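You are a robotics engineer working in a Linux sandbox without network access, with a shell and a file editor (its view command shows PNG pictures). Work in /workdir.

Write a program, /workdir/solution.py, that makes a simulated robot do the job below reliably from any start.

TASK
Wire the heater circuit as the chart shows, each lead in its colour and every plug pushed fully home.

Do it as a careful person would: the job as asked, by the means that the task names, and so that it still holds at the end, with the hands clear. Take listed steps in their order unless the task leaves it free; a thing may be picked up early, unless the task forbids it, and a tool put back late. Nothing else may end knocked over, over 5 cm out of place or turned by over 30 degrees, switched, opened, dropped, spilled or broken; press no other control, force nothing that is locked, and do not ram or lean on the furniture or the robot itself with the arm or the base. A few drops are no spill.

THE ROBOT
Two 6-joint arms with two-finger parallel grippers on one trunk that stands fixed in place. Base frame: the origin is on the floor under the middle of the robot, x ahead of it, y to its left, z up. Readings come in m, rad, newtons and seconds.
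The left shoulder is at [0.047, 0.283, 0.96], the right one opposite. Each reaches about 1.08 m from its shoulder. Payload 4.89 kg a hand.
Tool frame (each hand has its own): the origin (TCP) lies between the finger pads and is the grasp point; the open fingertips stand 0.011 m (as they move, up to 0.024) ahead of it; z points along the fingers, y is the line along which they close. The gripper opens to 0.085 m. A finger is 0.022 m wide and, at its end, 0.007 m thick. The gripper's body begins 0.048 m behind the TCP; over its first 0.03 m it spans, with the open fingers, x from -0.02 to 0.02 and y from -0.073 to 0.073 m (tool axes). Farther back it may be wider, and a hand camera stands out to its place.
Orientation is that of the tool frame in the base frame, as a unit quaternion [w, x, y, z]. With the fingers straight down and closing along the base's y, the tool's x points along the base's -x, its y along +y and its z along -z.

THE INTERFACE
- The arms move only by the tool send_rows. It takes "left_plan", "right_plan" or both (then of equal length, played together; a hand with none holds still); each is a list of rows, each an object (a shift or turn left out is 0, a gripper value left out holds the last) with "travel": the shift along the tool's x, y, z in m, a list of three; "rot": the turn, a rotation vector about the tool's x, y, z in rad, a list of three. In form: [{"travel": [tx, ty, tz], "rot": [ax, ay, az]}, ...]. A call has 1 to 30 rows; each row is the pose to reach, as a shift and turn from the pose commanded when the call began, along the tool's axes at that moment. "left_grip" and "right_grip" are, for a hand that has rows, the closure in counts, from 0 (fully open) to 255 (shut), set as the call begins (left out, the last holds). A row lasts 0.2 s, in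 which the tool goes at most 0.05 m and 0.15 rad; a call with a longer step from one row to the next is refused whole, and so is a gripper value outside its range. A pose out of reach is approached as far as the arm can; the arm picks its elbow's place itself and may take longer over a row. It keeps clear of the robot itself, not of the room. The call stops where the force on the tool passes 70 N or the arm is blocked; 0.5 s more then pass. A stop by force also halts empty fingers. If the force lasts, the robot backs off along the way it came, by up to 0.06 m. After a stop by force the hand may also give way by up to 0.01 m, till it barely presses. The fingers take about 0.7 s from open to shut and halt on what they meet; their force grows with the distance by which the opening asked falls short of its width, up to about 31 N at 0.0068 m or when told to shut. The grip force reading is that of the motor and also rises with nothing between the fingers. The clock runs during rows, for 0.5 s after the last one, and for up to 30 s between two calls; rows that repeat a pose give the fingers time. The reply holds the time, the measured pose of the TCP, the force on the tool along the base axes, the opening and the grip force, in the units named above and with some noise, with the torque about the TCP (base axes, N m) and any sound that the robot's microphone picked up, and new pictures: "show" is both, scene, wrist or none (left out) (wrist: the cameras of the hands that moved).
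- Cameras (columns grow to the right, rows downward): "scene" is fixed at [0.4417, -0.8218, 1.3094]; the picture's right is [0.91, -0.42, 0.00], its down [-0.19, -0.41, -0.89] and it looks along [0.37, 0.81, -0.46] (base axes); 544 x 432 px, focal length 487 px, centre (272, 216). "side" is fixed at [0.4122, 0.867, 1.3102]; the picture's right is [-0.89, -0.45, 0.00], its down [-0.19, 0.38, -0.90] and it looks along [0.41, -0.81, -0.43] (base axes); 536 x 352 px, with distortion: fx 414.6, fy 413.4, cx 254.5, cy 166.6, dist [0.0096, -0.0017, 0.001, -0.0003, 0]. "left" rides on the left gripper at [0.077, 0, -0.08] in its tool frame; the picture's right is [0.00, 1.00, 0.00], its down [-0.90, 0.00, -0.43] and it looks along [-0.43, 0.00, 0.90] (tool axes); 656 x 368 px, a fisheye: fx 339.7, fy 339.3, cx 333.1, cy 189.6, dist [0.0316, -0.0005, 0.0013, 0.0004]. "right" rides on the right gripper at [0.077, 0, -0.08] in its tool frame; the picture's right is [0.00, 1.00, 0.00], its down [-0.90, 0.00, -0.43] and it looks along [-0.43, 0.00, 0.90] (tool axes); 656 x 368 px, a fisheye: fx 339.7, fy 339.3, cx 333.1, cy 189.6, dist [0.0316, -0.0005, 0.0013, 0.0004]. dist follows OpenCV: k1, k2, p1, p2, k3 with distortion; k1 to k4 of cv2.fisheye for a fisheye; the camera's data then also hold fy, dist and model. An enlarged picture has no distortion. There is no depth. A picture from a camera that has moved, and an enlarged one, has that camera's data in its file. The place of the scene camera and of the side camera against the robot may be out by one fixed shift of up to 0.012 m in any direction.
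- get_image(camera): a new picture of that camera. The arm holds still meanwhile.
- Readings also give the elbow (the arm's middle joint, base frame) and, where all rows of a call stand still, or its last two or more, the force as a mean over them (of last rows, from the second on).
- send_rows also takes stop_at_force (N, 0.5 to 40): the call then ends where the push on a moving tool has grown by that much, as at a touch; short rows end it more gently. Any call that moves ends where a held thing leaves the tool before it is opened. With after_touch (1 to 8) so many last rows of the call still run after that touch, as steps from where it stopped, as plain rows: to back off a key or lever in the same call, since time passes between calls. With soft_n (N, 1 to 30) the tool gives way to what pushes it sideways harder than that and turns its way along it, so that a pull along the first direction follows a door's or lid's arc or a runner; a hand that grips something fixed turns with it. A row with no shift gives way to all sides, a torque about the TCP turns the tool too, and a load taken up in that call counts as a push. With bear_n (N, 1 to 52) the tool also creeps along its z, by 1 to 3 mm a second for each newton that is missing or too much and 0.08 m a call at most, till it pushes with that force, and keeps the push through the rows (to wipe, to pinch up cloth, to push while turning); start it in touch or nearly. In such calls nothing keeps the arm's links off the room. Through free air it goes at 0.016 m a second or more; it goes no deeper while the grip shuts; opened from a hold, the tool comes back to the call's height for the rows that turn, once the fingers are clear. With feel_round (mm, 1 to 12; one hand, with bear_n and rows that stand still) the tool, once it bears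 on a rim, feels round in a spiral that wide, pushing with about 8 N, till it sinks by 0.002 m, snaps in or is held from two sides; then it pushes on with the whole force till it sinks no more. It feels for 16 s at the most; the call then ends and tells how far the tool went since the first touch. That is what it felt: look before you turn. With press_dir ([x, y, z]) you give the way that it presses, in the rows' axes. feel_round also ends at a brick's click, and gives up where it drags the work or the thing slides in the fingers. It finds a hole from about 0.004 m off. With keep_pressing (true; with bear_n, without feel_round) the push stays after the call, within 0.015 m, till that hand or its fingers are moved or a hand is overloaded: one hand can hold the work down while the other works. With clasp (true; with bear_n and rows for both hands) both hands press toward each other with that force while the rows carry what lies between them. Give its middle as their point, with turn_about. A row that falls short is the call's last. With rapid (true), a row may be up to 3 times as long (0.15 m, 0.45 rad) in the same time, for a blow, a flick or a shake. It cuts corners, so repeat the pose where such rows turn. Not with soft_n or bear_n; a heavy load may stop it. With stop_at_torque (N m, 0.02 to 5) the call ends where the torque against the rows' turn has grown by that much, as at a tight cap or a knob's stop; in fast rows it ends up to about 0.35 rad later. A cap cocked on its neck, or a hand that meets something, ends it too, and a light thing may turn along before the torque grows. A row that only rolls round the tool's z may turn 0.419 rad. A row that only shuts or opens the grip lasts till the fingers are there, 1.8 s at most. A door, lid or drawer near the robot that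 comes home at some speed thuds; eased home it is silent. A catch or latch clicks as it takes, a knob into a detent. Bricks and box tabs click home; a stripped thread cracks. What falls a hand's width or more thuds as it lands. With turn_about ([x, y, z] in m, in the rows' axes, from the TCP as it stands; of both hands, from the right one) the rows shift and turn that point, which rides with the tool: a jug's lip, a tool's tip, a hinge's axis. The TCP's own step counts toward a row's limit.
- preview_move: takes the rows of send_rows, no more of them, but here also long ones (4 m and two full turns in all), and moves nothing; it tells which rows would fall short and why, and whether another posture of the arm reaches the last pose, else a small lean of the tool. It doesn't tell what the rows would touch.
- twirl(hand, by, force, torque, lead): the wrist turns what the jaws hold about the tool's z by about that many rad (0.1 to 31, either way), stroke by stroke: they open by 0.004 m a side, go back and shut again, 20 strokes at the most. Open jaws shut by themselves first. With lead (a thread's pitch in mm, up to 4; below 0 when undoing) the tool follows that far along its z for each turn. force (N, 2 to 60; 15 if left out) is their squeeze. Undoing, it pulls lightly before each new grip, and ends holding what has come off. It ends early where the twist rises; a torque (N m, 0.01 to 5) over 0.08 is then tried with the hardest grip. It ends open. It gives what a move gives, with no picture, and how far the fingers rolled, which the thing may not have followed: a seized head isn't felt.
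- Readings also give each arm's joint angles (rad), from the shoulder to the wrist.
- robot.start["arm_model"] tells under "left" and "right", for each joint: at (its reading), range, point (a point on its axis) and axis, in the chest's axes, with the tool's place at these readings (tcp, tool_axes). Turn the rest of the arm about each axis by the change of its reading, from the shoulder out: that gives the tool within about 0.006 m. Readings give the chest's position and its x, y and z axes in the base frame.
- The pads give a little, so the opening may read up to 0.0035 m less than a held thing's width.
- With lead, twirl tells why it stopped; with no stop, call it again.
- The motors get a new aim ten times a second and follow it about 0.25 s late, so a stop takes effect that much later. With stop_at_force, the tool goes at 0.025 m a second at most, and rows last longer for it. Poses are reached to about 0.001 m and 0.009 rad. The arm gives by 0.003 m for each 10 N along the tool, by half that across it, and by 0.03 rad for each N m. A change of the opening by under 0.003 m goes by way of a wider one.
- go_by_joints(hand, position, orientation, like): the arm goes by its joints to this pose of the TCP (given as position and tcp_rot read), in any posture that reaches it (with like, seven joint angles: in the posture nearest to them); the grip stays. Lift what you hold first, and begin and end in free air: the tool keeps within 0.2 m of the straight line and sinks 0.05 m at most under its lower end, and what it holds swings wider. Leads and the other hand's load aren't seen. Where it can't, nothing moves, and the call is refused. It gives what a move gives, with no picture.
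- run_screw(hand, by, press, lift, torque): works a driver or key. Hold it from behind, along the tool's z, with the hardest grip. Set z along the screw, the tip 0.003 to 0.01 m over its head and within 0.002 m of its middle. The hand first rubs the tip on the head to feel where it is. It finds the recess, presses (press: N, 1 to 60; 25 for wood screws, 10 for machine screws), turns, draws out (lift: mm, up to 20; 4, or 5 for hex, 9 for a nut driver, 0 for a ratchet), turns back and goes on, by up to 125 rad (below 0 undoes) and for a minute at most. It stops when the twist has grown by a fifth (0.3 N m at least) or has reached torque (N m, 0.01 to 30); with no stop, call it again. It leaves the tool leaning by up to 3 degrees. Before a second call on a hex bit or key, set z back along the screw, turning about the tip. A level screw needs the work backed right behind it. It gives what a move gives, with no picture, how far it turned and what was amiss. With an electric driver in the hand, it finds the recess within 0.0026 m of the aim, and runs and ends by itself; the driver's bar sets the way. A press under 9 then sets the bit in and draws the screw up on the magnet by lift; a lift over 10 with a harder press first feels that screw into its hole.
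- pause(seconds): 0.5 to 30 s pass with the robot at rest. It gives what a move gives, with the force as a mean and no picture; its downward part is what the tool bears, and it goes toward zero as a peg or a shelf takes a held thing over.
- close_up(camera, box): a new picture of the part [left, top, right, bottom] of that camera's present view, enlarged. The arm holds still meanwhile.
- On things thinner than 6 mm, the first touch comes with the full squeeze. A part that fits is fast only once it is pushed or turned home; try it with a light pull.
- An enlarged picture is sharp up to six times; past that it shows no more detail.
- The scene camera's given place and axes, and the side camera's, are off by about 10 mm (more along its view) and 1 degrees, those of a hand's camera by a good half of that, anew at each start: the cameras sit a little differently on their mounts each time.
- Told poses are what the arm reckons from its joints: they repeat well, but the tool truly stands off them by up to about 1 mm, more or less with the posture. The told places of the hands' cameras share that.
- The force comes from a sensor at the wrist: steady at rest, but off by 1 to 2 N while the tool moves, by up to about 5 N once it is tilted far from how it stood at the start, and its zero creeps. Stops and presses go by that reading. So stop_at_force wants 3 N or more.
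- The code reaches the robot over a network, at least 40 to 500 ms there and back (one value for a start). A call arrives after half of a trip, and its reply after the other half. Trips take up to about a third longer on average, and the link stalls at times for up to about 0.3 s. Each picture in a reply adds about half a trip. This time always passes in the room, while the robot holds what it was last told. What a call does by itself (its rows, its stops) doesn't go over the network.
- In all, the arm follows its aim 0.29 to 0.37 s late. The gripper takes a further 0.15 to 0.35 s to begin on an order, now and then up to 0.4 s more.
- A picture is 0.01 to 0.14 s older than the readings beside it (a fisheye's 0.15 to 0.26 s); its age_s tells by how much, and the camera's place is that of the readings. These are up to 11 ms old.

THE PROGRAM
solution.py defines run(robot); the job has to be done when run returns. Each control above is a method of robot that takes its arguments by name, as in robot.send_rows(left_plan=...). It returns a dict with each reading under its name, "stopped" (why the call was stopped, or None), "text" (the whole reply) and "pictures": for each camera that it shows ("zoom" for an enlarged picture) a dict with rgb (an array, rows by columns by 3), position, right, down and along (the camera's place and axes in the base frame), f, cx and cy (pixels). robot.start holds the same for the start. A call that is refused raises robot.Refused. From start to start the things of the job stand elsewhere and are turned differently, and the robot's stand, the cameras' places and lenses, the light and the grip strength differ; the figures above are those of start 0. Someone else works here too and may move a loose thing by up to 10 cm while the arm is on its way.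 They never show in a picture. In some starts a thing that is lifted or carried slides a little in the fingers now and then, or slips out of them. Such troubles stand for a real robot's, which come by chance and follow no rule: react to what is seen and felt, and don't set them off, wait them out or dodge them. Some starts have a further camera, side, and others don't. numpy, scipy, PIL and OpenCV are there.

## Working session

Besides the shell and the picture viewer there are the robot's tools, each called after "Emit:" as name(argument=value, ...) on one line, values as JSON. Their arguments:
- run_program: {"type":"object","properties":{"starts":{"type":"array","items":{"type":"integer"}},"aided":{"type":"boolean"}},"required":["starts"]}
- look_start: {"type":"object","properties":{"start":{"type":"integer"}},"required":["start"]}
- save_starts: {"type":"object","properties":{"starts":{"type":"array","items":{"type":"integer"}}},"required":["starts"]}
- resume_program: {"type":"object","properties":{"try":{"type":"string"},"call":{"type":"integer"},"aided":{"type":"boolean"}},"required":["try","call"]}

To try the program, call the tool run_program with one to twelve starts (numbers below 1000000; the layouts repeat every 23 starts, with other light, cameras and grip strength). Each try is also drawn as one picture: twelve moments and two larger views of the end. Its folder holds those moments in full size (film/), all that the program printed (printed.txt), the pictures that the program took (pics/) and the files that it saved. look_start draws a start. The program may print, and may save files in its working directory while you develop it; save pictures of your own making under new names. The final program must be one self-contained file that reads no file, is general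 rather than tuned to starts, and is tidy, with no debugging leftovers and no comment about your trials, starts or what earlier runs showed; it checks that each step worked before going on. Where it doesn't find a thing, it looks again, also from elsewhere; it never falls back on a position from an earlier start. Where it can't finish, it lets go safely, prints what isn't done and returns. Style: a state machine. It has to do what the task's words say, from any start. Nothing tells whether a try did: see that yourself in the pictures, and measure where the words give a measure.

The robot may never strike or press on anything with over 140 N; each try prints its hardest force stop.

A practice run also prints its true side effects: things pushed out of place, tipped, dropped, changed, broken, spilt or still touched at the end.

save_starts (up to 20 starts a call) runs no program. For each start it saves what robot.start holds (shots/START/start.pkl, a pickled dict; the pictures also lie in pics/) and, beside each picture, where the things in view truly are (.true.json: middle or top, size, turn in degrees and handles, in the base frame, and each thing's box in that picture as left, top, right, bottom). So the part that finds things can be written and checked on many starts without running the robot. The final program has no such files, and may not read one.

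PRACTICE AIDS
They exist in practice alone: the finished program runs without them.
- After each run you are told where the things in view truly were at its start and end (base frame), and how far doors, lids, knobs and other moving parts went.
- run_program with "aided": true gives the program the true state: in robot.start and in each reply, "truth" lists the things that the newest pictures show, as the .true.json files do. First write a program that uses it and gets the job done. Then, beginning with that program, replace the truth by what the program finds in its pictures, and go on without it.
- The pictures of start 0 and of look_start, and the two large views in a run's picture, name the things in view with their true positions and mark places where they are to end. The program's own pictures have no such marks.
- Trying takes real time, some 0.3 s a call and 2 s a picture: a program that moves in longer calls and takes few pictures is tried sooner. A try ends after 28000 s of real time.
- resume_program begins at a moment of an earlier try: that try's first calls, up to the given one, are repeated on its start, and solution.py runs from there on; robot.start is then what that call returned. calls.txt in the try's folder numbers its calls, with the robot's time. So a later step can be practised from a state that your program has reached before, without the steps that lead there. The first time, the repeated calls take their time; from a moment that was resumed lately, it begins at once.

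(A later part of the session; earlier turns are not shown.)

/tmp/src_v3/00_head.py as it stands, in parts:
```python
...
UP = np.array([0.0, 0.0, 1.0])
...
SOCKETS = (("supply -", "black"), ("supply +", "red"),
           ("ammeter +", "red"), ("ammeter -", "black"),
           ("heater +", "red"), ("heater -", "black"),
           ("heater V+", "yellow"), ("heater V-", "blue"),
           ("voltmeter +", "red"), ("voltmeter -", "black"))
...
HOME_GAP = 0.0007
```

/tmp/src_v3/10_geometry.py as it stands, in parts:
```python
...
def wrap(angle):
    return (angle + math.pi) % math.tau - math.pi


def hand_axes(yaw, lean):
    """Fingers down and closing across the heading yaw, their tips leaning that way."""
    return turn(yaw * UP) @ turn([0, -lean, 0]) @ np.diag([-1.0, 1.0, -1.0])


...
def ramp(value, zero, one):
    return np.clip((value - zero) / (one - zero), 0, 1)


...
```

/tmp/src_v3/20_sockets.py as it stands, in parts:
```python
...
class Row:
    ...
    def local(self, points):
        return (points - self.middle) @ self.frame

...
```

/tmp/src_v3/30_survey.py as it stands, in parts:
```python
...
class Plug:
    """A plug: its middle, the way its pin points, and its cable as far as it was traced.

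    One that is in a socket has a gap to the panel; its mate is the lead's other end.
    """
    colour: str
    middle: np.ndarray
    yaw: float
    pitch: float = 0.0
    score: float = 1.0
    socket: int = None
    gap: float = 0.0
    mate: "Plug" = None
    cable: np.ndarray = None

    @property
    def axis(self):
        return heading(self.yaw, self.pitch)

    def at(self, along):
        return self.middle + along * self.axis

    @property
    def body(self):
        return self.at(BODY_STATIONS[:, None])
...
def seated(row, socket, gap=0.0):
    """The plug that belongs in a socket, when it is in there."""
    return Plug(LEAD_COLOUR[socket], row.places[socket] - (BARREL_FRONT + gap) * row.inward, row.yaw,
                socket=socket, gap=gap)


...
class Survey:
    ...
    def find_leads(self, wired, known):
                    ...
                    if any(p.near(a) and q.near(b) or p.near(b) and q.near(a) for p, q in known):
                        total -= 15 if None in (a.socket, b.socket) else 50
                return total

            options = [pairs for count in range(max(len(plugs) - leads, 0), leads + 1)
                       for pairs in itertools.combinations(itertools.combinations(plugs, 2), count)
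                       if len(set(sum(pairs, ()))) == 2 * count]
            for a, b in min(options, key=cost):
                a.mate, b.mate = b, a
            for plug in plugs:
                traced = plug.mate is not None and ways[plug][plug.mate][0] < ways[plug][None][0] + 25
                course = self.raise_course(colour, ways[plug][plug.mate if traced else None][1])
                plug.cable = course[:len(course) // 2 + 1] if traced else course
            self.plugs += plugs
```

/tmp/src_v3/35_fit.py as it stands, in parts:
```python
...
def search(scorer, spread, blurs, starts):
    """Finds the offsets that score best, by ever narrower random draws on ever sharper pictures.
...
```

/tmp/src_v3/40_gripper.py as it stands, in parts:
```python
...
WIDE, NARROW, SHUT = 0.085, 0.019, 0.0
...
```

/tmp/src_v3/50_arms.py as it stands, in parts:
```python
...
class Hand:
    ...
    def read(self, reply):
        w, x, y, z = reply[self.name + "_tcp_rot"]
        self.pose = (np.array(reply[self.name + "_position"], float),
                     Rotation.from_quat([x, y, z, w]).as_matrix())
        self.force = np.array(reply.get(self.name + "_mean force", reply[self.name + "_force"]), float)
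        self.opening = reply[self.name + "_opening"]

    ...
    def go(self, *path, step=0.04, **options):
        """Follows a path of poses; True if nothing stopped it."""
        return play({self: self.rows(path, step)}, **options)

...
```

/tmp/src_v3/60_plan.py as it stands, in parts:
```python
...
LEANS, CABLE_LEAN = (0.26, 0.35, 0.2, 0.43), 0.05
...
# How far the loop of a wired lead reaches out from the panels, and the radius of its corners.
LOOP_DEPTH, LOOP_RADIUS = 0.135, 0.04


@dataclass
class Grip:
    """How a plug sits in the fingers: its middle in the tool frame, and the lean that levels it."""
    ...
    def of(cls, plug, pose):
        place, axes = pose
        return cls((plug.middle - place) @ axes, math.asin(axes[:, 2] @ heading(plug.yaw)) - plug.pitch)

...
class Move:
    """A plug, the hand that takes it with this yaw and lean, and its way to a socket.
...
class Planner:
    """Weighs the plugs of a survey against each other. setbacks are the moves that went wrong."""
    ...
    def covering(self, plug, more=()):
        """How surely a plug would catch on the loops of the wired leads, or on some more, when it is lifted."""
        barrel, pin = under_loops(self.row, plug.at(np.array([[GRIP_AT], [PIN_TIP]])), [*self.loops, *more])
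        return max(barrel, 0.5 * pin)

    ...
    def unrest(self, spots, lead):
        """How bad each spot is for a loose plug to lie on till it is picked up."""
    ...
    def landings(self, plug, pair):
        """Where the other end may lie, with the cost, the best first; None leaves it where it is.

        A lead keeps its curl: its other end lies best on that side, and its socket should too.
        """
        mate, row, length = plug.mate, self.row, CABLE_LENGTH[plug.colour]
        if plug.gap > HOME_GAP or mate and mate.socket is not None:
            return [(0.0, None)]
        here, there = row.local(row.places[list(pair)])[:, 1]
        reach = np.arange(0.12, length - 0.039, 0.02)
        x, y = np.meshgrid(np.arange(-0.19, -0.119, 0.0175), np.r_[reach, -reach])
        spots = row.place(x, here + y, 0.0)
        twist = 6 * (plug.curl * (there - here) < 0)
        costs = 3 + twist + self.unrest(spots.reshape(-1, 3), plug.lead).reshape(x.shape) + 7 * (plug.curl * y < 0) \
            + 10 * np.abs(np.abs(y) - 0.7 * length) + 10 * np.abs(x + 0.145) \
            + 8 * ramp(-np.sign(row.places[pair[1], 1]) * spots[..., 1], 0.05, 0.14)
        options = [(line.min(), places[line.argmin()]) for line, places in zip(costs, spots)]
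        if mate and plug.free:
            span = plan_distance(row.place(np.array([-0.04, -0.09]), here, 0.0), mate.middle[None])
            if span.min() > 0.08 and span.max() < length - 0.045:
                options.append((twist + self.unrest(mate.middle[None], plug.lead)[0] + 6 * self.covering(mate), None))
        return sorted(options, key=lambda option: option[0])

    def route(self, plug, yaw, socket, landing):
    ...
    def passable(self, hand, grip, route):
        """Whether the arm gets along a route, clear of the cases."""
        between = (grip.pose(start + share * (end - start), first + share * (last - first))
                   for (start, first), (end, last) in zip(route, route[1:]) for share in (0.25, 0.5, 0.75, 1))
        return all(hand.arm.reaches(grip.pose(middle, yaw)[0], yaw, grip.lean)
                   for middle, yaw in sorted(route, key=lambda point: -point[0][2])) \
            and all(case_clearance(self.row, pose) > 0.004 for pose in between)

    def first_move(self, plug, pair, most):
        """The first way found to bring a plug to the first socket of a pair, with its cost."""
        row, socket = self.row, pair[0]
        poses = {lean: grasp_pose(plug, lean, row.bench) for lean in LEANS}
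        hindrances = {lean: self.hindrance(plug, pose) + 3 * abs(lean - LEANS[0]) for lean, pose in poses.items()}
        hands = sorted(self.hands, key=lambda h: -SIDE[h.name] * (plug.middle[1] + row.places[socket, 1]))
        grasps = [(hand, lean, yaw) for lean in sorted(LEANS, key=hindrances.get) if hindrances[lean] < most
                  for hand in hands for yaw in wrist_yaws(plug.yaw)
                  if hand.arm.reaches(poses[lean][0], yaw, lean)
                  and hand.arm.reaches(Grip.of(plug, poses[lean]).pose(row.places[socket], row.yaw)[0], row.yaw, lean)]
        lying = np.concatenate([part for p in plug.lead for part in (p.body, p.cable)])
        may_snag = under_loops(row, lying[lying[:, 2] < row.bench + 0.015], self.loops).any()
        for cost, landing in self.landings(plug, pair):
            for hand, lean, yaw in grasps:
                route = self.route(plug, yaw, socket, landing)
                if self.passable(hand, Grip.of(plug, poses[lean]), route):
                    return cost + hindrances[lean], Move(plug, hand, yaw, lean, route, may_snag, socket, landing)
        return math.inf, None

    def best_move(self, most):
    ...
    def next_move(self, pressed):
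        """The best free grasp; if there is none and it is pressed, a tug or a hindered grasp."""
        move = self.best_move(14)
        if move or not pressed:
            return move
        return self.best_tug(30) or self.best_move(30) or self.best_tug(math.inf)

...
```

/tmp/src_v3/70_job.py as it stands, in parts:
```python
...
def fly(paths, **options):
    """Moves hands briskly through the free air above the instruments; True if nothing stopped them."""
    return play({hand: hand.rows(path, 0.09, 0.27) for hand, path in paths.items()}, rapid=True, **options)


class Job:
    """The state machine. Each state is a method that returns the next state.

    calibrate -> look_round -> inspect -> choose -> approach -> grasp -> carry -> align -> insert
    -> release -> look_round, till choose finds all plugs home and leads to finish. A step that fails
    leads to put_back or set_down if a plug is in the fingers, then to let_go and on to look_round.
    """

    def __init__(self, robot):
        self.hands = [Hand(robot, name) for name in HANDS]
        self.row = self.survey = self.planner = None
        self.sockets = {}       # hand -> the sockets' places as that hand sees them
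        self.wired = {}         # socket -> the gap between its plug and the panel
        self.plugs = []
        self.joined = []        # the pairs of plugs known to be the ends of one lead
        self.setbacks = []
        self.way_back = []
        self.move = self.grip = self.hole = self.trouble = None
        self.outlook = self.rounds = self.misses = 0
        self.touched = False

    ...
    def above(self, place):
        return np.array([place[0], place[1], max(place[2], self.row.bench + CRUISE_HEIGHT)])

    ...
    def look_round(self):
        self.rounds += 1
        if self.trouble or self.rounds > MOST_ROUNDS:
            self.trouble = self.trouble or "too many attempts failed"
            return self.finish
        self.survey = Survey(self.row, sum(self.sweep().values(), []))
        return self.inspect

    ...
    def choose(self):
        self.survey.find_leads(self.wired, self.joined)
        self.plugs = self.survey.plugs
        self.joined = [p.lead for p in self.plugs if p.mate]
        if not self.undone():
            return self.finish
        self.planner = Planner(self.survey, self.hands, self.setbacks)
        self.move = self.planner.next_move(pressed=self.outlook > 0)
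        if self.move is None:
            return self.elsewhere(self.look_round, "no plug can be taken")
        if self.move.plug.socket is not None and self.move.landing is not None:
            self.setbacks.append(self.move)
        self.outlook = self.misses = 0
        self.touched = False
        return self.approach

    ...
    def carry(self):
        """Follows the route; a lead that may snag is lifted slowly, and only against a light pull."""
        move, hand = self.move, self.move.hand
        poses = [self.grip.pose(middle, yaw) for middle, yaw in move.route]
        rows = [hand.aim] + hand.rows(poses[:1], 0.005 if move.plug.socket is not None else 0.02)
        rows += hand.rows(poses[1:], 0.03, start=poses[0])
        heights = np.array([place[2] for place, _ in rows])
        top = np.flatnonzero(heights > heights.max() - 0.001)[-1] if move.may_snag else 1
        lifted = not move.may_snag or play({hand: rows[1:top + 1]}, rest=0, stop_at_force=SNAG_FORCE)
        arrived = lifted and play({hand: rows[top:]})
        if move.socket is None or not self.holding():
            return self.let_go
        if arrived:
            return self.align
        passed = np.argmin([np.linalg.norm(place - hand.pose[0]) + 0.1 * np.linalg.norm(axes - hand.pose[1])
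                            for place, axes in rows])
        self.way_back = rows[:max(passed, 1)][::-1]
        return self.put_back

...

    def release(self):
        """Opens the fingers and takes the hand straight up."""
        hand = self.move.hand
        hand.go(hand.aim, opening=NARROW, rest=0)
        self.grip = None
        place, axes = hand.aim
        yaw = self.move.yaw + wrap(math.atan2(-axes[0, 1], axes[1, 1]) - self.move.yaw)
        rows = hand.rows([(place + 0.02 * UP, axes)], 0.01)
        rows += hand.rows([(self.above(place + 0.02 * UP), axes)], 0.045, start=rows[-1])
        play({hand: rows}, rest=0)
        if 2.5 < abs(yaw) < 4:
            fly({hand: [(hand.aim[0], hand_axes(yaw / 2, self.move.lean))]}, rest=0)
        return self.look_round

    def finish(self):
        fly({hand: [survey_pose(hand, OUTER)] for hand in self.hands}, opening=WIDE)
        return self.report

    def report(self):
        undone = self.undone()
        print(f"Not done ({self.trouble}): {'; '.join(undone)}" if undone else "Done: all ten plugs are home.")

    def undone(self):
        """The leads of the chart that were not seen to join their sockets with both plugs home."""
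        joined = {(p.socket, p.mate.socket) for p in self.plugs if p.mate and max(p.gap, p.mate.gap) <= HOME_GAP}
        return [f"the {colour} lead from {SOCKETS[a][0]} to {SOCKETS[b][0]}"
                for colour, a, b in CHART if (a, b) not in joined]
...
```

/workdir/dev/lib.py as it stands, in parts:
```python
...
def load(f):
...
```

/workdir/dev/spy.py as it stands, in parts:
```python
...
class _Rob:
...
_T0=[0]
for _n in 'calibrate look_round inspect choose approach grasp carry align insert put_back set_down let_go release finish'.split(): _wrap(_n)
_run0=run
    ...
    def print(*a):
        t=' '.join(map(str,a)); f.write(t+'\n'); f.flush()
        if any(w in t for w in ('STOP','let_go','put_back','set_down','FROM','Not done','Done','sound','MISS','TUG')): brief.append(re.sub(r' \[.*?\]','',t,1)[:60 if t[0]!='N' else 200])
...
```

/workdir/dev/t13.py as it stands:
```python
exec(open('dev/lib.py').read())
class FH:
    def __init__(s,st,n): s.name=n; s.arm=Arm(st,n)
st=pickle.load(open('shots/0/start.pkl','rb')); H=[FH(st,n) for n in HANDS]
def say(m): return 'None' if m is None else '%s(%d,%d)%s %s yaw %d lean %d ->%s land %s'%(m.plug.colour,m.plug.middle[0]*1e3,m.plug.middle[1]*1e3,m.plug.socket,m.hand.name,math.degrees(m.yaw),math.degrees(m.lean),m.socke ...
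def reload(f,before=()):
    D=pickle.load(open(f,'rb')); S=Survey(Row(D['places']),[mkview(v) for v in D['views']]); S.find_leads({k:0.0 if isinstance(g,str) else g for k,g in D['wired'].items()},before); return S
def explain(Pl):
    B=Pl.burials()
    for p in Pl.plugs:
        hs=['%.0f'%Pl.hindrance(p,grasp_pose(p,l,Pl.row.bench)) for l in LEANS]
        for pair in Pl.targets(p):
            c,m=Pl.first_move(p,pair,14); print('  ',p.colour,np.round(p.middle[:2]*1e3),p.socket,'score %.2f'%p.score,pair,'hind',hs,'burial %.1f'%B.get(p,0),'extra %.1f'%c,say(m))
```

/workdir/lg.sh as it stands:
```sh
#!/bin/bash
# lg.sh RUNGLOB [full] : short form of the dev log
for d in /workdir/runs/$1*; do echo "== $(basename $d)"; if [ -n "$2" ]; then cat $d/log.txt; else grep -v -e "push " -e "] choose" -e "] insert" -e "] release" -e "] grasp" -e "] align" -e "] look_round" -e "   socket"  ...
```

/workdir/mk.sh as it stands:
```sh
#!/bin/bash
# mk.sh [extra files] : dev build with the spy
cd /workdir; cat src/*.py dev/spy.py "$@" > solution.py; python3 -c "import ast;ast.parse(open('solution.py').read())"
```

View /workdir/view/a.png

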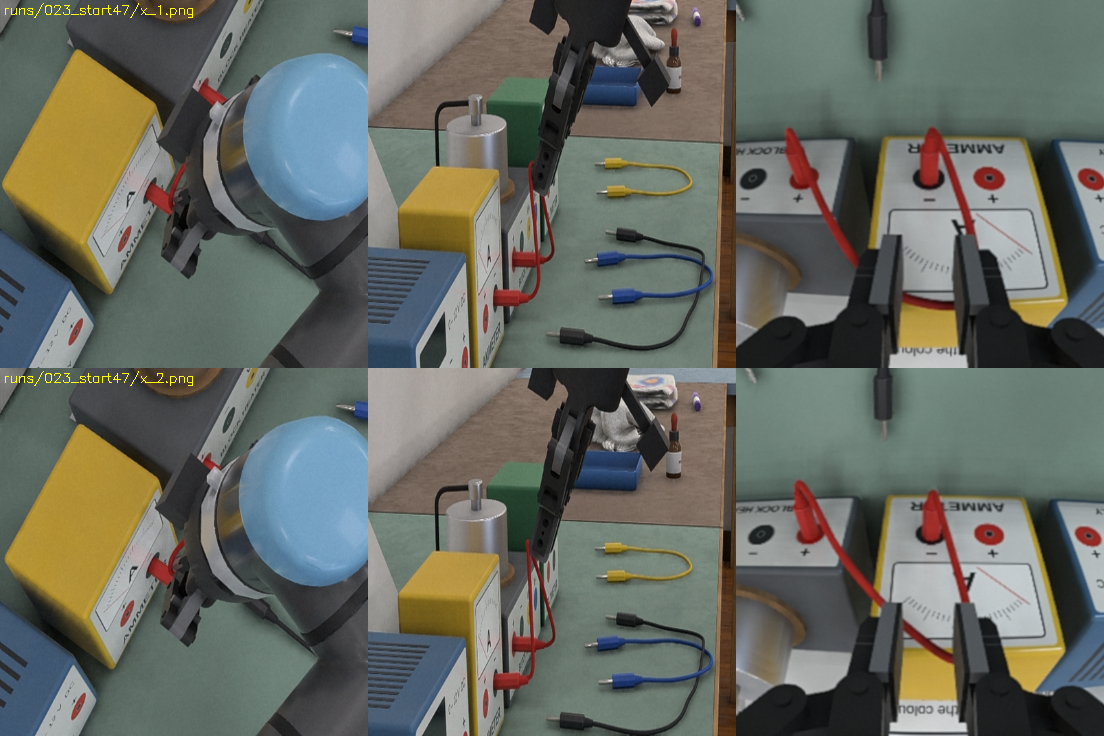

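```bash
cd /workdir && python3 - <<'E'
def sub(f,a,b):
    s=open(f).read(); assert s.count(a)==1,(f,a,s.count(a)); open(f,'w').write(s.replace(a,b))
f='src/30_survey.py'
sub(f,'''    One that is in a socket has a gap to the panel; its mate is the lead's other end.
''','''    One that is in a socket has a gap to the panel. Its mate is the lead's other end, and
    bend is how far the cable turns to the left, in all, on its way there.
''')
sub(f,'''    cable: np.ndarray = None

''','''    cable: np.ndarray = None
    bend: float = 0.0

''')
sub(f,'''                a.mate, b.mate = b, a
''','''                a, b = sorted((a, b), key=lambda p: ways[p][b if p is a else a][0])
                steps = np.diff(ways[a][b][1], axis=0)
                bend = wrap(np.diff([a.yaw + math.pi, *np.arctan2(steps[:, 1], steps[:, 0]), b.yaw])).sum()
                a.mate, a.bend, b.mate, b.bend = b, bend, a, -bend
''')
f='src/60_plan.py'
sub(f,'''LOOP_DEPTH, LOOP_RADIUS = 0.135, 0.04
''','''LOOP_DEPTH, LOOP_RADIUS = 0.135, 0.04
# The cost of a lead wired with a turn too many: it coils up near the panel and may get under a plug.
TWIST = 26
''')
sub(f,'''        twist = 6 * (plug.curl * (there - here) < 0)
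        costs = 3 + twist + self.unrest(spots.reshape(-1, 3), plug.lead).reshape(x.shape) + 7 * (plug.curl * y < 0) \\
            + 10 * np.abs(np.abs(y) - 0.7 * length) + 10 * np.abs(x + 0.145) \\
''','''        costs = 3 + self.unrest(spots.reshape(-1, 3), plug.lead).reshape(x.shape) \\
            + TWIST * (plug.curl * (there - here) < 0) + 7 * (plug.curl * y < 0) \\
            + 10 * np.abs(np.abs(y) - 0.7 * length) + 10 * np.abs(x + 0.145) \\
''')
sub(f,'''                options.append((twist + self.unrest(mate.middle[None], plug.lead)[0] + 6 * self.covering(mate), None))
        return sorted(options, key=lambda option: option[0])
''','''                options.append((self.unrest(mate.middle[None], plug.lead)[0] + 6 * self.covering(mate), None))
        return options

    def twist(self, plug, yaw, pair):
        """What it costs to turn a plug from this yaw of the wrist while its mate is not lifted."""
        if not plug.mate or plug.socket is not None:
            return 0.0
        wanted = math.copysign(math.pi, pair[1] - pair[0])
        jams = sum(move.plug.socket in pair and move.plug.gap > HOME_GAP for move in self.setbacks)
        return TWIST * (1 + jams) * (abs(plug.bend + yaw - plug.mate.yaw - wanted) > math.pi)
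''')
sub(f,'''        """Where the other end may lie, with the cost, the best first; None leaves it where it is.
''','''        """Where the other end may lie, with the cost; None leaves it where it is.
''')
sub(f,'''        """The first way found to bring a plug to the first socket of a pair, with its cost."""''',
'''        """The cheapest way to bring a plug to the first socket of a pair, with its cost."""''')
sub(f,'''        for cost, landing in self.landings(plug, pair):
            for hand, lean, yaw in grasps:
                route = self.route(plug, yaw, socket, landing)
                if self.passable(hand, Grip.of(plug, poses[lean]), route):
                    return cost + hindrances[lean], Move(plug, hand, yaw, lean, route, may_snag, socket, landing)
        return math.inf, None
''','''        options = [(cost + hindrances[lean] + (landing is None) * self.twist(plug, yaw, pair), landing, hand, lean, yaw)
                   for cost, landing in self.landings(plug, pair) for hand, lean, yaw in grasps]
        for cost, landing, hand, lean, yaw in sorted(options, key=lambda option: option[0]):
            route = self.route(plug, yaw, socket, landing)
            if self.passable(hand, Grip.of(plug, poses[lean]), route):
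                return cost, Move(plug, hand, yaw, lean, route, may_snag, socket, landing)
        return math.inf, None
''')
sub(f,'for lean in sorted(LEANS, key=hindrances.get) if hindrances[lean] < most','for lean in LEANS if hindrances[lean] < most')
s=open(f).read().replace('first_move','way_to'); open(f,'w').write(s)
f='src/70_job.py'
sub(f,'''    -> release -> look_round, till choose finds all plugs home and leads to finish. A step that fails
    leads to put_back or set_down if a plug is in the fingers, then to let_go and on to look_round.
''','''    -> release -> withdraw -> look_round, till choose finds all plugs home and leads to finish. A step
    that fails leads to put_back or set_down if a plug is in the fingers, then to let_go and release.
''')
sub(f,'''        self.setbacks = []
''','''        self.setbacks = []
        self.reseats = np.zeros(len(SOCKETS), int)
''')
sub(f,'''        if self.move.plug.socket is not None and self.move.landing is not None:
''','''        if self.move.plug.socket is not None:
''')
sub(f,'''        """Follows the route; a lead that may snag is lifted slowly, and only against a light pull."""
''','''        """Follows the route; a lead that may snag is lifted slowly, and only against a light pull.

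        A plug that was not home is pushed in again once; if that didn't help, it is laid down.
        """
''')
sub(f,'''        if arrived:
            return self.align
''','''        if arrived:
            reseat = move.plug.gap > HOME_GAP
            self.reseats[move.socket] += reseat
            return self.set_down if reseat and self.reseats[move.socket] % 2 == 0 else self.align
''')
s=open(f).read(); a=s.index('    def release(self):'); b=s.index('    def finish(self):')
s=s[:a]+'''    def release(self):
        hand = self.move.hand
        hand.go(hand.aim, opening=NARROW, rest=0)
        self.grip = None
        return self.withdraw

    def withdraw(self):
        """Draws the fingers up and off the panel along their length, so that a loop of cable slides off them."""
        move, hand, row = self.move, self.move.hand, self.row
        axes = hand.aim[1]
        way = UP + row.inward * max(axes[:, 2] @ row.inward, 0) / axes[2, 2]
        for aside in (0.015, -0.03, 0.045, -0.06):
            place = hand.aim[0]
            goal = place + (self.above(place + 0.02 * UP) - place)[2] * way
            if hand.go((goal, axes), step=0.01, rest=0, stop_at_force=10):
                break
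            hand.go((hand.aim[0] + aside * row.left, axes), step=0.005, rest=0, stop_at_force=10)
        else:
            self.trouble = "a cable is caught on the fingers"
            return self.report
        yaw = move.yaw + wrap(math.atan2(-axes[0, 1], axes[1, 1]) - move.yaw)
        if 2.5 < abs(yaw) < 4:
            fly({hand: [(hand.aim[0], hand_axes(yaw / 2, move.lean))]}, rest=0)
        return self.look_round

'''+s[b:]
open(f,'w').write(s)
E
sed -i 's/first_move/way_to/' dev/t13.py dev/t19.py; sed -i 's/let_go release finish/let_go release withdraw finish/' dev/spy.py; sed -i 's/-e "] release"/-e "] release" -e "] withdraw"/' lg.sh; cat dev/t19.py; grep -n "def wrap" -A3 src/10_geometry.py; grep -n "def hand_axes" -A5 src/10_geometry.py
```

```text
exec(open('dev/t13.py').read())
# play the whole order offline: every chosen lead is put in its sockets as an ideal U
def ideal(row,a,b):
    A,B=seated(row,a),seated(row,b); A.mate,B.mate=B,A; ya,yb=row.local(row.places[[a,b]])[:,1]; r=min(abs(ya-yb)/2,0.05); s=np.sign(yb-ya)
    for P,y,s in ((A,ya,s),(B,yb,-s)):
        t=np.linspace(0,math.pi/2,16); xs=np.r_[np.arange(-0.038,-0.13+r,-0.004),-0.13+r-r*np.sin(t)]; ys=np.r_[np.full(len(xs)-16,y),y+s*r*(1-np.cos(t))]
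        e=np.arange(ys[-1],(ya+yb)/2,s*0.004); xs=np.r_[xs,np.full(len(e),-0.13)]; ys=np.r_[ys,e]
        P.cable=row.place(xs,ys,np.interp(xs,[-0.13,-0.04],[0.02,0.045]))
    return [A,B]
SS=[]
for f in LOGS:
    L=load(f); S=Survey(L['row'],[hide_fingers(e[1]) for e in L['survey']]); S.find_leads({},[]); SS.append((L['start'],S))
    if len(sys.argv)>1 and L['start'] not in map(int,sys.argv[1:]): SS.pop()
    if not SS: continue
    n,S=SS.pop(); out=[]; t=time.time()
    for k in range(5):
        Pl=Planner(S,H,[]); m=Pl.best_move(14)
        if m is None: out.append('STUCK '+say(Pl.next_move(True))); break
        if len(sys.argv)>1 and Pl.burials()[m.plug]>14: explain(Pl); break
        b=[p[1] for p in Pl.targets(m.plug) if p[0]==m.socket][0]
        tw=' T'*bool(m.plug.curl*(m.socket-b)<0)+(' X'*bool(m.landing is not None and m.plug.curl*(m.landing[1]-S.row.places[m.socket,1])<0))
        out.append('%s>%d%s b%.0f %s%s'%(m.plug.colour[:3],m.socket,'g' if m.may_snag else '',Pl.burials()[m.plug],'stay' if m.landing is None else '(%d,%d)'%tuple(np.round((S.row.local(m.landing)[:2]-[0,S.row.local(S.row.places[m.socket])[1]])*1e3)),tw))
        S.plugs=[p for p in S.plugs if p not in m.plug.lead]+ideal(S.row,m.socket,b)
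    print(n,'%.0fs'%(time.time()-t),' | '.join(out),flush=True)
17:def wrap(angle):
18-    return (angle + math.pi) % math.tau - math.pi
19-
20-
21:def hand_axes(yaw, lean):
22-    """Fingers down and closing across the heading yaw, their tips leaning that way."""
23-    return turn(yaw * UP) @ turn([0, -lean, 0]) @ np.diag([-1.0, 1.0, -1.0])
24-
25-
26-def box_points(low, high, spacing):
```

```bash
cd /workdir && python3 - <<'E'
f='src/30_survey.py'; s=open(f).read()
s=s.replace('''                a, b = sorted((a, b), key=lambda p: ways[p][b if p is a else a][0])
''','''                if ways[b][a][0] < ways[a][b][0]:
                    a, b = b, a
''')
open(f,'w').write(s)
E
cat > dev/t21.py <<'E'
exec(open('dev/t13.py').read())
for a in sys.argv[1:]:
    r,c=a.split(':'); S=reload(glob.glob('runs/%s*'%r)[0]+'/d%03d_survey.pkl'%int(c)); t=time.time()
    print(a,say(Planner(S,H,[]).next_move(False)),'%.1fs'%(time.time()-t),flush=True)
E
(python3 dev/t21.py 021_start47:77 021_start47:423 021_start47:775 021_start52:51 021_start52:275 021_start53:50 021_start54:355 021_start54:380 021_start57:287 021_start58:356 019_start44:284 019_start41:287 > /tmp/o1.txt 2>&1 &) ; python3 dev/t19.py; cat /tmp/o1.txt
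```

```text
11 2s red>1 b6 (-172,-120) | blu>9 b6 (-138,180) | yel>8 b3 (-137,180) | bla>0g b0 (-172,-120) | red>3 b0 stay
17 3s blu>7 b6 (-137,-180) | yel>8 b3 (-120,180) | red>4 b3 (-155,200) | bla>0g b0 (-137,260) X | red>1 b0 stay
1 2s red>4 b4 (-137,180) | bla>5g b2 (-137,260) | blu>9g b0 (-155,180) | yel>8 b0 stay | red>2 b0 (-137,180)
10 2s blu>9 b3 stay | red>4 b3 stay | bla>0 b3 (-137,-280) | red>1 b0 (-172,-220) | yel>6 b0 (-155,-180)
13 2s blu>9 b0 stay | red>4 b0 (-155,200) | bla>5 b0 stay | red>2 b0 (-138,180) | yel>8 b0 (-172,180)
14 2s blu>7 b3 (-137,-180) | red>4 b3 (-137,200) | bla>0 b3 (-137,-280) | yel>8 b0 (-172,160) | red>2 b0 (-137,180)
16 2s red>4 b8 stay | red>1 b5 (-173,-120) | bla>5g b2 (-155,-280) X | blu>7 b3 stay | yel>8g b0 (-173,180)
19 2s red>4 b6 (-137,180) | red>2 b6 (-138,180) | bla>5g b3 (-173,260) | blu>9g b3 (-155,180) | yel>8g b0 (-173,180)
2 2s blu>9 b2 (-137,220) | red>4 b2 (-137,200) | bla>5 b2 (-137,260) | yel>8g b0 (-172,180) | red>2 b0 (-137,180)
21 3s blu>9 b5 (-137,160) | yel>8g b4 (-137,120) | bla>0 b4 (-137,-220) | red>3g b2 (-155,-140) | red>1g b0 (-172,-220)
3 3s red>4 b1 (-120,160) | red>2 b1 (-137,180) | bla>5g b0 (-172,260) | blu>7 b0 (-137,-180) | yel>8 b0 (-172,180)
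4 1s red>4 b3 stay | bla>5 b3 stay | blu>7 b3 stay | yel>8 b0 (-172,180) | red>2 b0 (-137,180)
7 1s red>3 b4 stay | bla>5g b1 (-137,260) | red>1 b1 stay | blu>9g b0 (-155,180) | yel>8 b0 (-172,180)
8 2s bla>5 b3 stay | blu>9 b3 stay | red>1 b3 stay | red>3g b0 (-155,-140) | yel>8 b0 stay
021_start47:77 red(881,19)4 left yaw 0 lean 14 ->4 land [753. 200.] 0.2s
021_start47:423 red(881,19)4 left yaw 0 lean 14 ->4 land [719. 240.] 0.4s
021_start47:775 red(878,104)3 left yaw 0 lean 14 ->3 land None 0.1s
Traceback (most recent call last):
  File "/workdir/dev/t21.py", line 3, in <module>
    r,c=a.split(':'); S=reload(glob.glob('runs/%s*'%r)[0]+'/d%03d_survey.pkl'%int(c)); t=time.time()
                        ~~~~~~^^^^^^^^^^^^^^^^^^^^^^^^^^^^^^^^^^^^^^^^^^^^^^^^^^^^^^^
  File "<string>", line 7, in reload
FileNotFoundError: [Errno 2] No such file or directory: 'runs/021_start52/d051_survey.pkl'
```

```bash
cd /workdir && (python3 dev/t21.py 021_start52:275 021_start53:50 021_start54:355 021_start54:380 021_start57:287 021_start58:356 019_start44:284 019_start41:287 > /tmp/o1.txt 2>&1 &) ; cat > dev/e13.py <<'E'

def _exp(s):
    hand=s.hands[0]; hand.aim=hand.pose
    s.move=Move(seated(s.row,3),hand,0.0,0.43,[],False,3); s.wired={4:0.0}
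    return s.withdraw
Job.exp=_exp
_ch=Job.choose
def _c(s):
    _ch(s); return None
Job.choose=_c
E
python3 mkres.py 021_start47 93 exp dev/e13.py; grep -n "look_round" runs/021_start47/log.txt | sed -n 12,18p
```

```text
/workdir/runs/021_start47/state066.pkl {}
181:#306 [1486s/532s] look_round 
200:#332 [1568s/579s] look_round 
219:#358 [1702s/643s] look_round 
238:#385 [1804s/695s] look_round 
257:#412 [1901s/751s] look_round 
276:#439 [1980s/802s] look_round 
295:#464 [2056s/844s] look_round 
```

Emit:
resume_program(try="021_start47", call=93)

```text
start 47: the program ran to its end; ended at 179 s after 18 calls; force stops 0; side effects: none; picture: runs/024_start47/film.png
truly, at the start (base frame, m): red lead middle [0.746, 0.455, 0.743]; red plug middle [0.843, 0.488, 0.746], turned -103.0 degrees; red plug middle [0.818, 0.381, 0.746], turned -103.0 degrees; red lead middle [0.765, 0.196, 0.743]; red plug middle [0.862, 0.233, 0.746], turned -102.0 degrees; red plug middle [0.84, 0.125, 0.746], turned -102.0 degrees; black lead middle [0.698, -0.039, 0.743]; black plug middle [0.814, 0.074, 0.746], turned -91.0 degrees; black plug middle [0.778, -0.173, 0.746], turned -99.0 degrees; yellow lead middle [0.735, -0.379, 0.743]; yellow plug middle [0.811, -0.309, 0.746], turned -80.0 degrees; yellow plug middle [0.831, -0.418, 0.746], turned -80.0 degrees; blue lead middle [0.695, -0.086, 0.744]; blue plug middle [0.763, -0.015, 0.746], turned -76.0 degrees; blue plug middle [0.795, -0.103, 0.746], turned -69.0 degrees
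truly, at the end (base frame, m): red lead middle [0.746, 0.455, 0.743]; red plug middle [0.843, 0.488, 0.746], turned -103.0 degrees; red plug middle [0.818, 0.381, 0.746], turned -103.0 degrees; red lead middle [0.848, 0.087, 0.83]; red plug middle [0.879, 0.105, 0.785], turned 91.0 degrees; red plug middle [0.88, 0.02, 0.785], turned -90.0 degrees; black lead middle [0.697, -0.039, 0.743]; black plug middle [0.812, 0.074, 0.746], turned -93.0 degrees; black plug middle [0.778, -0.173, 0.746], turned -99.0 degrees; yellow lead middle [0.735, -0.379, 0.743]; yellow plug middle [0.811, -0.309, 0.746], turned -80.0 degrees; yellow plug middle [0.831, -0.418, 0.746], turned -80.0 degrees; blue lead middle [0.695, -0.085, 0.744]; blue plug middle [0.763, -0.015, 0.746], turned -76.0 degrees; blue plug middle [0.795, -0.103, 0.746], turned -69.0 degrees; wiring chart middle [1.192, 0.075, 0.897], turned -91.0 degrees
2    #96 STOP stopped in row 14 (left hand): the force on the ;    #98 STOP stopped in row 3 (left hand): the force on the t 62
```

```bash
cd /workdir && cat runs/024_start47/log.txt | cut -c1-200; cat /tmp/o1.txt
```

```text
#95 [5s/0s] withdraw 
   #96 STOP stopped in row 14 (left hand): the force on the tool changed by as much as was asked; the commanded pose now lies on the row's line, as far along as t
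   #98 STOP stopped in row 3 (left hand): the force on the tool changed by as much as was asked; the commanded pose now lies on the row's line, as far along as th
#100 [35s/165s] look_round 
#109 [55s/173s] inspect 
   socket [0.5, 0.5, 0.1] score 0.87
   fit red seat 3 [-0.7, -0.2, 0.1] yaw 0.3 pitch 0.0 score 1.26
#111 [61s/178s] choose 
   wired 3:0.7 4:0.0 loose red(819,381,-7|0.79>y487) red(846,487,-15|0.75>y381) bla(779,-173,-7|0.82>y73) bla(814,73,-7|0.78>y-173) yel(832,-418,7|0.91>y-310) yel(810,-310,7|0.91>y-418) blu(795,-102,2
021_start52:275 red(679,526)None left yaw 37 lean 14 ->1 land None 0.5s
021_start53:50 red(743,321)None left yaw -7 lean 14 ->3 land None 0.4s
021_start54:355 yellow(675,-301)None right yaw 0 lean 14 ->8 land None 0.2s
021_start54:380 yellow(830,-184)8 right yaw 0 lean 14 ->6 land [ 686. -240.] 0.2s
021_start57:287 red(829,104)3 left yaw 0 lean 14 ->4 land [667. 239.] 0.2s
021_start58:356 red(830,220)1 left yaw 0 lean 14 ->2 land [703. 325.] 0.2s
019_start44:284 red(633,333)None left yaw 165 lean 14 ->1 land None 0.1s
019_start41:287 blue(645,-324)None right yaw -172 lean 14 ->9 land None 0.1s
```

```bash
cd /workdir && cat > /tmp/t.py <<'E'
exec(open('dev/t13.py').read())
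for r,c in (('021_start53',50),('021_start54',355),('021_start52',275)):
    S=reload(glob.glob('runs/%s*'%r)[0]+'/d%03d_survey.pkl'%int(c)); Pl=Planner(S,H,[]); m=Pl.next_move(False); print(say(m))
    print([(p.colour,np.round(p.middle[:2]*1e3).tolist(),round(p.yaw,2),round(p.bend,2),p.curl,p.mate is not None) for p in m.plug.lead]); Pl.plugs=m.plug.lead; explain(Pl)
E
python3 /tmp/t.py; grep -h "^#50 .*approach" runs/021_start53/log.txt;  grep -h "^#355 .*approach" runs/021_start54/log.txt; grep -h "^#275 .*approach" runs/021_start52/log.txt
```

```text
red(743,321)None left yaw -7 lean 14 ->3 land None
[('red', [743.0, 322.0], np.float64(-0.13), np.float64(3.14), np.float64(-1.0), True), ('red', [731.0, 212.0], np.float64(-0.13), np.float64(-3.14), np.float64(1.0), True)]
   red [743. 322.] None score 0.86 (3, 4) hind ['0', '0', '0', '0'] burial 4.1 extra 0.0 red(743,321)None left yaw -7 lean 14 ->3 land None
   red [743. 322.] None score 0.86 (4, 3) hind ['0', '0', '0', '0'] burial 4.1 extra 26.0 red(743,321)None left yaw -7 lean 14 ->4 land None
   red [731. 212.] None score 0.82 (3, 4) hind ['0', '0', '0', '0'] burial 4.1 extra 29.1 red(730,211)None left yaw -7 lean 14 ->3 land [704. 286.]
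   red [731. 212.] None score 0.82 (4, 3) hind ['0', '0', '0', '0'] burial 4.1 extra 3.1 red(730,211)None left yaw -7 lean 14 ->4 land [703. 201.]
yellow(675,-301)None right yaw 0 lean 14 ->8 land None
[('yellow', [676.0, -301.0], np.float64(0.0), np.float64(-3.67), np.float64(1.0), True), ('yellow', [726.0, -261.0], np.float64(-0.52), np.float64(3.67), np.float64(-1.0), True)]
   yellow [ 676. -301.] None score 0.94 (6, 8) hind ['0', '0', '0', '0'] burial 0.0 extra 26.0 yellow(675,-301)None right yaw 0 lean 14 ->6 land None
   yellow [ 676. -301.] None score 0.94 (8, 6) hind ['0', '0', '0', '0'] burial 0.0 extra 0.0 yellow(675,-301)None right yaw 0 lean 14 ->8 land None
   yellow [ 726. -261.] None score 0.87 (6, 8) hind ['0', '0', '0', '0'] burial 0.0 extra 3.1 yellow(725,-260)None right yaw -29 lean 14 ->6 land [ 704. -240.]
   yellow [ 726. -261.] None score 0.87 (8, 6) hind ['0', '0', '0', '0'] burial 0.0 extra 26.0 yellow(725,-260)None right yaw -29 lean 14 ->8 land None
red(679,526)None left yaw 37 lean 14 ->1 land None
[('red', [680.0, 526.0], np.float64(0.65), np.float64(3.14), np.float64(-1.0), True), ('red', [738.0, 444.0], np.float64(0.65), np.float64(-3.14), np.float64(1.0), True)]
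   red [680. 526.] None score 0.73 (1, 2) hind ['0', '0', '0', '0'] burial 0.0 extra 0.5 red(679,526)None left yaw 37 lean 14 ->1 land None
   red [680. 526.] None score 0.73 (2, 1) hind ['0', '0', '0', '0'] burial 0.0 extra 29.1 red(679,526)None left yaw 37 lean 14 ->2 land [703.  16.]
   red [738. 444.] None score 0.74 (1, 2) hind ['0', '0', '0', '0'] burial 0.0 extra 29.1 red(737,443)None left yaw 37 lean 14 ->1 land [704. 451.]
   red [738. 444.] None score 0.74 (2, 1) hind ['0', '0', '0', '0'] burial 0.0 extra 3.1 red(737,443)None left yaw 37 lean 14 ->2 land [704. 376.]
#50 [228s/47s] approach red (743,321) left yaw -7 lean 14 -> 3 land None
#355 [1691s/707s] approach yellow (675,-301) right yaw 0 lean 14 -> 8 land None
#275 [1277s/411s] approach red (679,526) left yaw 37 lean 14 -> 1 land None
```

```bash
cd /workdir && python3 - <<'E'
def sub(f,a,b):
    s=open(f).read(); assert s.count(a)==1,(f,a,s.count(a)); open(f,'w').write(s.replace(a,b))
f='src/60_plan.py'
sub(f,'''                options.append((self.unrest(mate.middle[None], plug.lead)[0] + 6 * self.covering(mate), None))
''','''                crossed = ramp(plug.curl * (row.local(mate.middle)[1] - here), 0.03, 0.0)
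                options.append((self.unrest(mate.middle[None], plug.lead)[0] + 6 * self.covering(mate)
                                + TWIST * crossed, None))
''')
E
cat > dev/t22.py <<'E'
# stays of earlier runs: side of the mate against the twist that came of it
exec(open('dev/lib.py').read())
R={(r[0],r[1]):r for r in pickle.load(open('/tmp/t20.pkl','rb'))}; out=[]
for d in sorted(glob.glob('runs/019*')+glob.glob('runs/021*')):
    L=[l for l in open(d+'/log.txt') if '] approach' in l or l.startswith('   wired') or 'DROP' in l]; P=pickle.load(open(sorted(glob.glob(d+'/d*_socket.pkl'))[0],'rb'))['places']
    for i,l in enumerate(L):
        m=re.search(r'#(\d+).*(red|black|yellow|blue) \((-?\d+),(-?\d+)\) (\w+) yaw (-?\d+) lean \d+ -> (\d) land None',l)
        if not m or (d[5:],int(m[1])) in R or i+2>=len(L) or 'DROP' in L[i+1]: continue
        c=[(abs(int(q[2])-int(m[4]))+abs(int(q[1])-int(m[3])),q) for q in re.finditer(m[2][:3]+r'\((-?\d+),(-?\d+),(-?\d+)\|[\d.]+>y(-?\d+)\)',L[i-1])]
        if not c: continue
        q=min(c,key=lambda a:a[0])[1]; curl=np.sign(int(q[4])-int(q[2])); nx=R.get((d[5:],int(L[i+2][1:].split()[0])))
        out.append((int(curl*(int(q[4])-P[int(m[7]),1]*1e3)),d[5:],m[1],m[2],m[6],nx and nx[4:6]))
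for o in sorted(out): print(*o)
E
python3 dev/t22.py; python3 dev/t19.py
```

```text
-172 021_start52 275 red 37 (59, -300)
-165 019_start38 101 red -22 (52, -308)
-162 021_start53 176 red -15 (59, -300)
-146 021_start58 329 red 29 (67, -292)
-139 021_start54 126 red 15 (75, -285)
-124 021_start47 750 yellow 7 (-60, 300)
-122 019_start51 157 red 0 (82, -278)
-118 019_start40 204 red -22 (82, -278)
-108 019_start43 52 red 29 (67, -292)
-106 021_start52 50 red -29 (75, -285)
-105 021_start53 50 red -7 (75, -285)
-95 021_start47 263 red 45 None
-94 021_start57 262 red -29 (104, -255)
-75 019_start49 100 red 15 (82, -278)
-75 021_start54 355 yellow 0 (-75, 285)
-66 019_start38 204 yellow 7 (-90, 270)
53 021_start54 52 black 29 (22, 22)
81 019_start42 260 black 0 (-29, -30)
92 019_start46 100 black 15 (-37, -37)
92 021_start48 169 red 22 (-60, -60)
95 019_start44 101 yellow -7 (67, 68)
105 019_start39 293 blue -15 (-37, -38)
107 021_start58 124 red 29 (-52, -53)
119 019_start39 368 yellow -7 (52, 52)
119 021_start56 51 blue 0 (29, 30)
125 021_start50 173 blue -15 (45, 45)
136 021_start59 49 blue 22 (52, 53)
141 021_start55 52 blue 0 (37, 38)
175 021_start56 123 red -7 (59, 60)
180 021_start59 174 black 15 (15, 15)
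187 019_start39 52 red 7 (52, 52)
188 021_start50 56 red 29 (59, 60)
215 019_start38 283 black -15 (22, 22)
323 019_start45 104 black -15 (-52, -53)
11 2s red>1 b6 (-172,-120) | blu>9 b6 (-138,180) | yel>8 b3 (-137,180) | bla>0g b0 (-172,-120) | red>3 b0 (-155,-140)
17 3s blu>7 b6 (-137,-180) | yel>8 b3 (-120,180) | red>4 b3 (-155,200) | bla>0g b0 (-137,260) X | red>2 b0 (-137,180)
1 2s red>4 b4 (-137,180) | bla>5g b2 (-137,260) | blu>9g b0 (-155,180) | red>2 b0 (-137,180) | yel>6 b0 (-155,-180)
10 2s blu>9 b3 stay | red>4 b3 stay | bla>0 b3 (-137,-280) | red>1 b0 (-172,-220) | yel>6 b0 (-155,-180)
13 3s blu>9 b0 stay | red>4 b0 (-155,200) | bla>5 b0 stay | red>2 b0 (-138,180) | yel>8 b0 (-172,180)
14 2s blu>7 b3 (-137,-180) | red>4 b3 (-137,200) | bla>0 b3 (-137,-280) | yel>8 b0 (-172,160) | red>2 b0 (-137,180)
16 2s red>4 b8 stay | red>1 b5 (-173,-120) | bla>5g b2 (-155,-280) X | blu>7 b3 stay | yel>8g b0 (-173,180)
19 2s red>4 b6 (-137,180) | red>2 b6 (-138,180) | bla>5g b3 (-173,260) | blu>9g b3 (-155,180) | yel>8g b0 (-173,180)
2 2s blu>9 b2 (-137,220) | red>4 b2 (-137,200) | bla>5 b2 (-137,260) | yel>8g b0 (-172,180) | red>2 b0 (-137,180)
21 3s blu>9 b5 (-137,160) | yel>8g b4 (-137,120) | bla>0 b4 (-137,-220) | red>3g b2 (-155,-140) | red>1g b0 (-172,-220)
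3 4s red>4 b1 (-120,160) | red>2 b1 (-137,180) | bla>5g b0 (-172,260) | blu>7 b0 (-137,-180) | yel>8 b0 (-172,180)
4 1s red>4 b3 stay | bla>5 b3 stay | blu>7 b3 stay | yel>8 b0 (-172,180) | red>2 b0 (-137,180)
7 2s red>4 b4 (-137,180) | bla>5g b1 (-137,260) | blu>9g b0 (-155,180) | red>2 b0 (-137,180) | yel>8 b0 (-172,180)
8 2s bla>5 b3 stay | blu>9 b3 stay | red>3g b0 (-155,-140) | red>2 b0 (-137,180) | yel>6 b0 (-155,-180)
```

```bash
cd /workdir && python3 mkres.py 021_start47 439 look_round
```

```text
/workdir/runs/021_start47/state439.pkl {2: np.float64(-6.0347035188938464e-05), 1: np.float64(-6.034619352504234e-05), 5: np.float64(-3.080937065911894e-05), 0: np.float64(-0.00025746894527053915), 9: np.float64(-0.0001331370212401656), 7: np.float64(-7.805576541569696e-06), 4: np.float64(-0.00011543897629693326)}
```

Emit:
resume_program(try="021_start47", call=439)

```text
start 47: the program crashed; ended at 1798 s after 462 calls; force stops 3, the hardest at 109 N; side effects: none; picture: runs/025_start47/film.png
truly, at the start (base frame, m): red lead middle [0.746, 0.455, 0.743]; red plug middle [0.843, 0.488, 0.746], turned -103.0 degrees; red plug middle [0.818, 0.381, 0.746], turned -103.0 degrees; red lead middle [0.765, 0.196, 0.743]; red plug middle [0.862, 0.233, 0.746], turned -102.0 degrees; red plug middle [0.84, 0.125, 0.746], turned -102.0 degrees; black lead middle [0.698, -0.039, 0.743]; black plug middle [0.814, 0.074, 0.746], turned -91.0 degrees; black plug middle [0.778, -0.173, 0.746], turned -99.0 degrees; yellow lead middle [0.735, -0.379, 0.743]; yellow plug middle [0.811, -0.309, 0.746], turned -80.0 degrees; yellow plug middle [0.831, -0.418, 0.746], turned -80.0 degrees; blue lead middle [0.695, -0.086, 0.744]; blue plug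 middle [0.763, -0.015, 0.746], turned -76.0 degrees; blue plug middle [0.795, -0.103, 0.746], turned -69.0 degrees
truly, at the end (base frame, m): red lead middle [0.796, 0.182, 0.763]; red plug middle [0.88, 0.22, 0.785], turned -90.0 degrees; red plug middle [0.88, 0.145, 0.785], turned -90.0 degrees; red lead middle [0.861, 0.105, 0.788]; red plug middle [0.878, 0.105, 0.785], turned 90.0 degrees; red plug middle [0.88, 0.02, 0.785], turned -90.0 degrees; black lead middle [0.794, 0.119, 0.762]; black plug middle [0.88, 0.26, 0.785], turned -90.0 degrees; black plug middle [0.88, -0.02, 0.785], turned -90.0 degrees; yellow lead middle [0.796, -0.122, 0.77]; yellow plug middle [0.88, -0.06, 0.785], turned -90.0 degrees; yellow plug middle [0.88, -0.185, 0.785], turned -90.0 degrees; blue lead middle [0.797, -0.163, 0.767]; blue plug middle [0.88, -0.1, 0.785], turned -90.0 degrees; blue plug middle [0.88, -0.225, 0.785], turned -90.0 degrees; wiring chart middle [1.192, 0.075, 0.897], turned -91.0 degrees
31 #792 let_go z 0.2 open 0.0; #812 approach guard red (626,58) left yaw 0 lean 2 -> TUG [4; #817 let_go z -1.3 open 0.0 1669
call cap
```

```bash
cd /workdir; ./lg.sh 025 | grep -v -e "fit " -e inspect | cut -c1-150
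```

```text
== 025_start47
#452 [30s/815s] approach red (878,104) FROM 3 gap 2.4 left yaw 0 lean 14 -> 3 land None
#458 [49s/828s] carry z 37.2 open 11.6
#477 [121s/864s] approach red (878,104) FROM 3 gap 2.4 left yaw 0 lean 14 -> 3 land None
#483 [140s/877s] carry z 37.1 open 11.6
#484 [146s/880s] set_down z 37.8 open 11.6
   #486 STOP stopped in row 19 (left hand): the force on the tool changed by as much as was asked; the commanded pose now lies on the row's line, as f
#486 [181s/894s] let_go z -0.4 open 11.6
#499 [225s/917s] approach guard red (880,19) FROM 4 gap 0.0 left yaw 0 lean 14 -> 4 land [719, 240]
#505 [241s/930s] carry z 36.9 open 12.0
#509 [333s/963s] set_down z 37.1 open 11.6
   #511 STOP stopped in row 21 (left hand): the force on the tool changed by as much as was asked; the commanded pose now lies on the row's line, as f
#511 [370s/979s] let_go z -0.5 open 11.6
#525 [412s/1003s] approach guard red (755,-41) left yaw -22 lean 11 -> 4 land [718, 140]
#531 [432s/1016s] carry z -0.6 open 11.6
#551 [564s/1076s] approach yellow (810,-310) right yaw 7 lean 14 -> 6 land [734, -240]
#557 [579s/1089s] carry z 0.6 open 11.6
#577 [668s/1135s] approach yellow (742,-237) right yaw -67 lean 14 -> 8 land None
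#584 [685s/1149s] carry z 0.6 open 11.6
#603 [753s/1187s] approach guard red (881,19) FROM 4 gap -0.0 left yaw 0 lean 14 -> 4 land [718, 140]
#608 [764s/1198s] let_go z 47.7 open 19.6
#621 [796s/1218s] approach guard red (881,19) FROM 4 gap -0.2 left yaw 0 lean 14 -> 4 land [701, 200]
   #625 STOP stopped in row 2 (left hand): the force on the tool passed its limit at 70 N (the readings are from after the stop); the commanded pose i
#625 [805s/1226s] let_go z 69.8 open 18.8
#638 [836s/1246s] approach guard red (881,19) FROM 4 gap -0.1 left yaw 0 lean 14 -> 4 land [718, 140]
#643 [846s/1256s] let_go z 51.2 open 19.2
#656 [877s/1277s] approach guard red (881,19) FROM 4 gap -0.2 left yaw 0 lean 14 -> 4 land [719, 240]
#661 [887s/1287s] let_go z 51.3 open 18.8
#674 [919s/1308s] approach guard red (881,19) FROM 4 gap -0.1 right yaw 0 lean 14 -> 4 land [717, -100]
#680 [932s/1322s] carry z 36.6 open 11.6
#701 [1047s/1384s] approach guard red (881,19) FROM 4 gap -0.0 right yaw 0 lean 14 -> 4 land [717, -200]
#707 [1063s/1399s] carry z 37.0 open 11.6
#711 [1135s/1431s] set_down z 37.6 open 11.6
   #713 STOP stopped in row 19 (right hand): the force on the tool changed by as much as was asked; the commanded pose now lies on the row's line, as 
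#713 [1166s/1447s] let_go z 0.7 open 11.6
#735 [1220s/1481s] approach guard red (704,-15) right yaw -57 lean 2 -> TUG [-40.0, 69.3, 3.0] land None
#740 [1236s/1495s] carry z 13.9 open 2.4
#742 [1249s/1501s] let_go z 16.4 open 2.4
#762 [1295s/1531s] approach guard red (624,64) left yaw -57 lean 2 -> TUG [55.0, -95.3, 3.0] land None
#767 [1307s/1547s] let_go z -0.5 open 0.0
#787 [1349s/1576s] approach guard red (616,77) left yaw -100 lean 2 -> TUG [55.0, -95.3, 3.0] land None
#792 [1362s/1593s] let_go z 0.2 open 0.0
#812 [1406s/1623s] approach guard red (626,58) left yaw 0 lean 2 -> TUG [40.0, -69.3, 3.0] land None
#817 [1417s/1638s] let_go z -1.3 open 0.0
#838 [1466s/1668s] approach red (698,66) left yaw 15 lean 14 -> 4 land None
#844 [1483s/1683s] carry z 2.8 open 11.6
#863 [1545s/1720s] approach guard red (692,40) left yaw -60 lean 14 -> 3 land None
#870 [1559s/1734s] carry z -0.2 open 12.4
```

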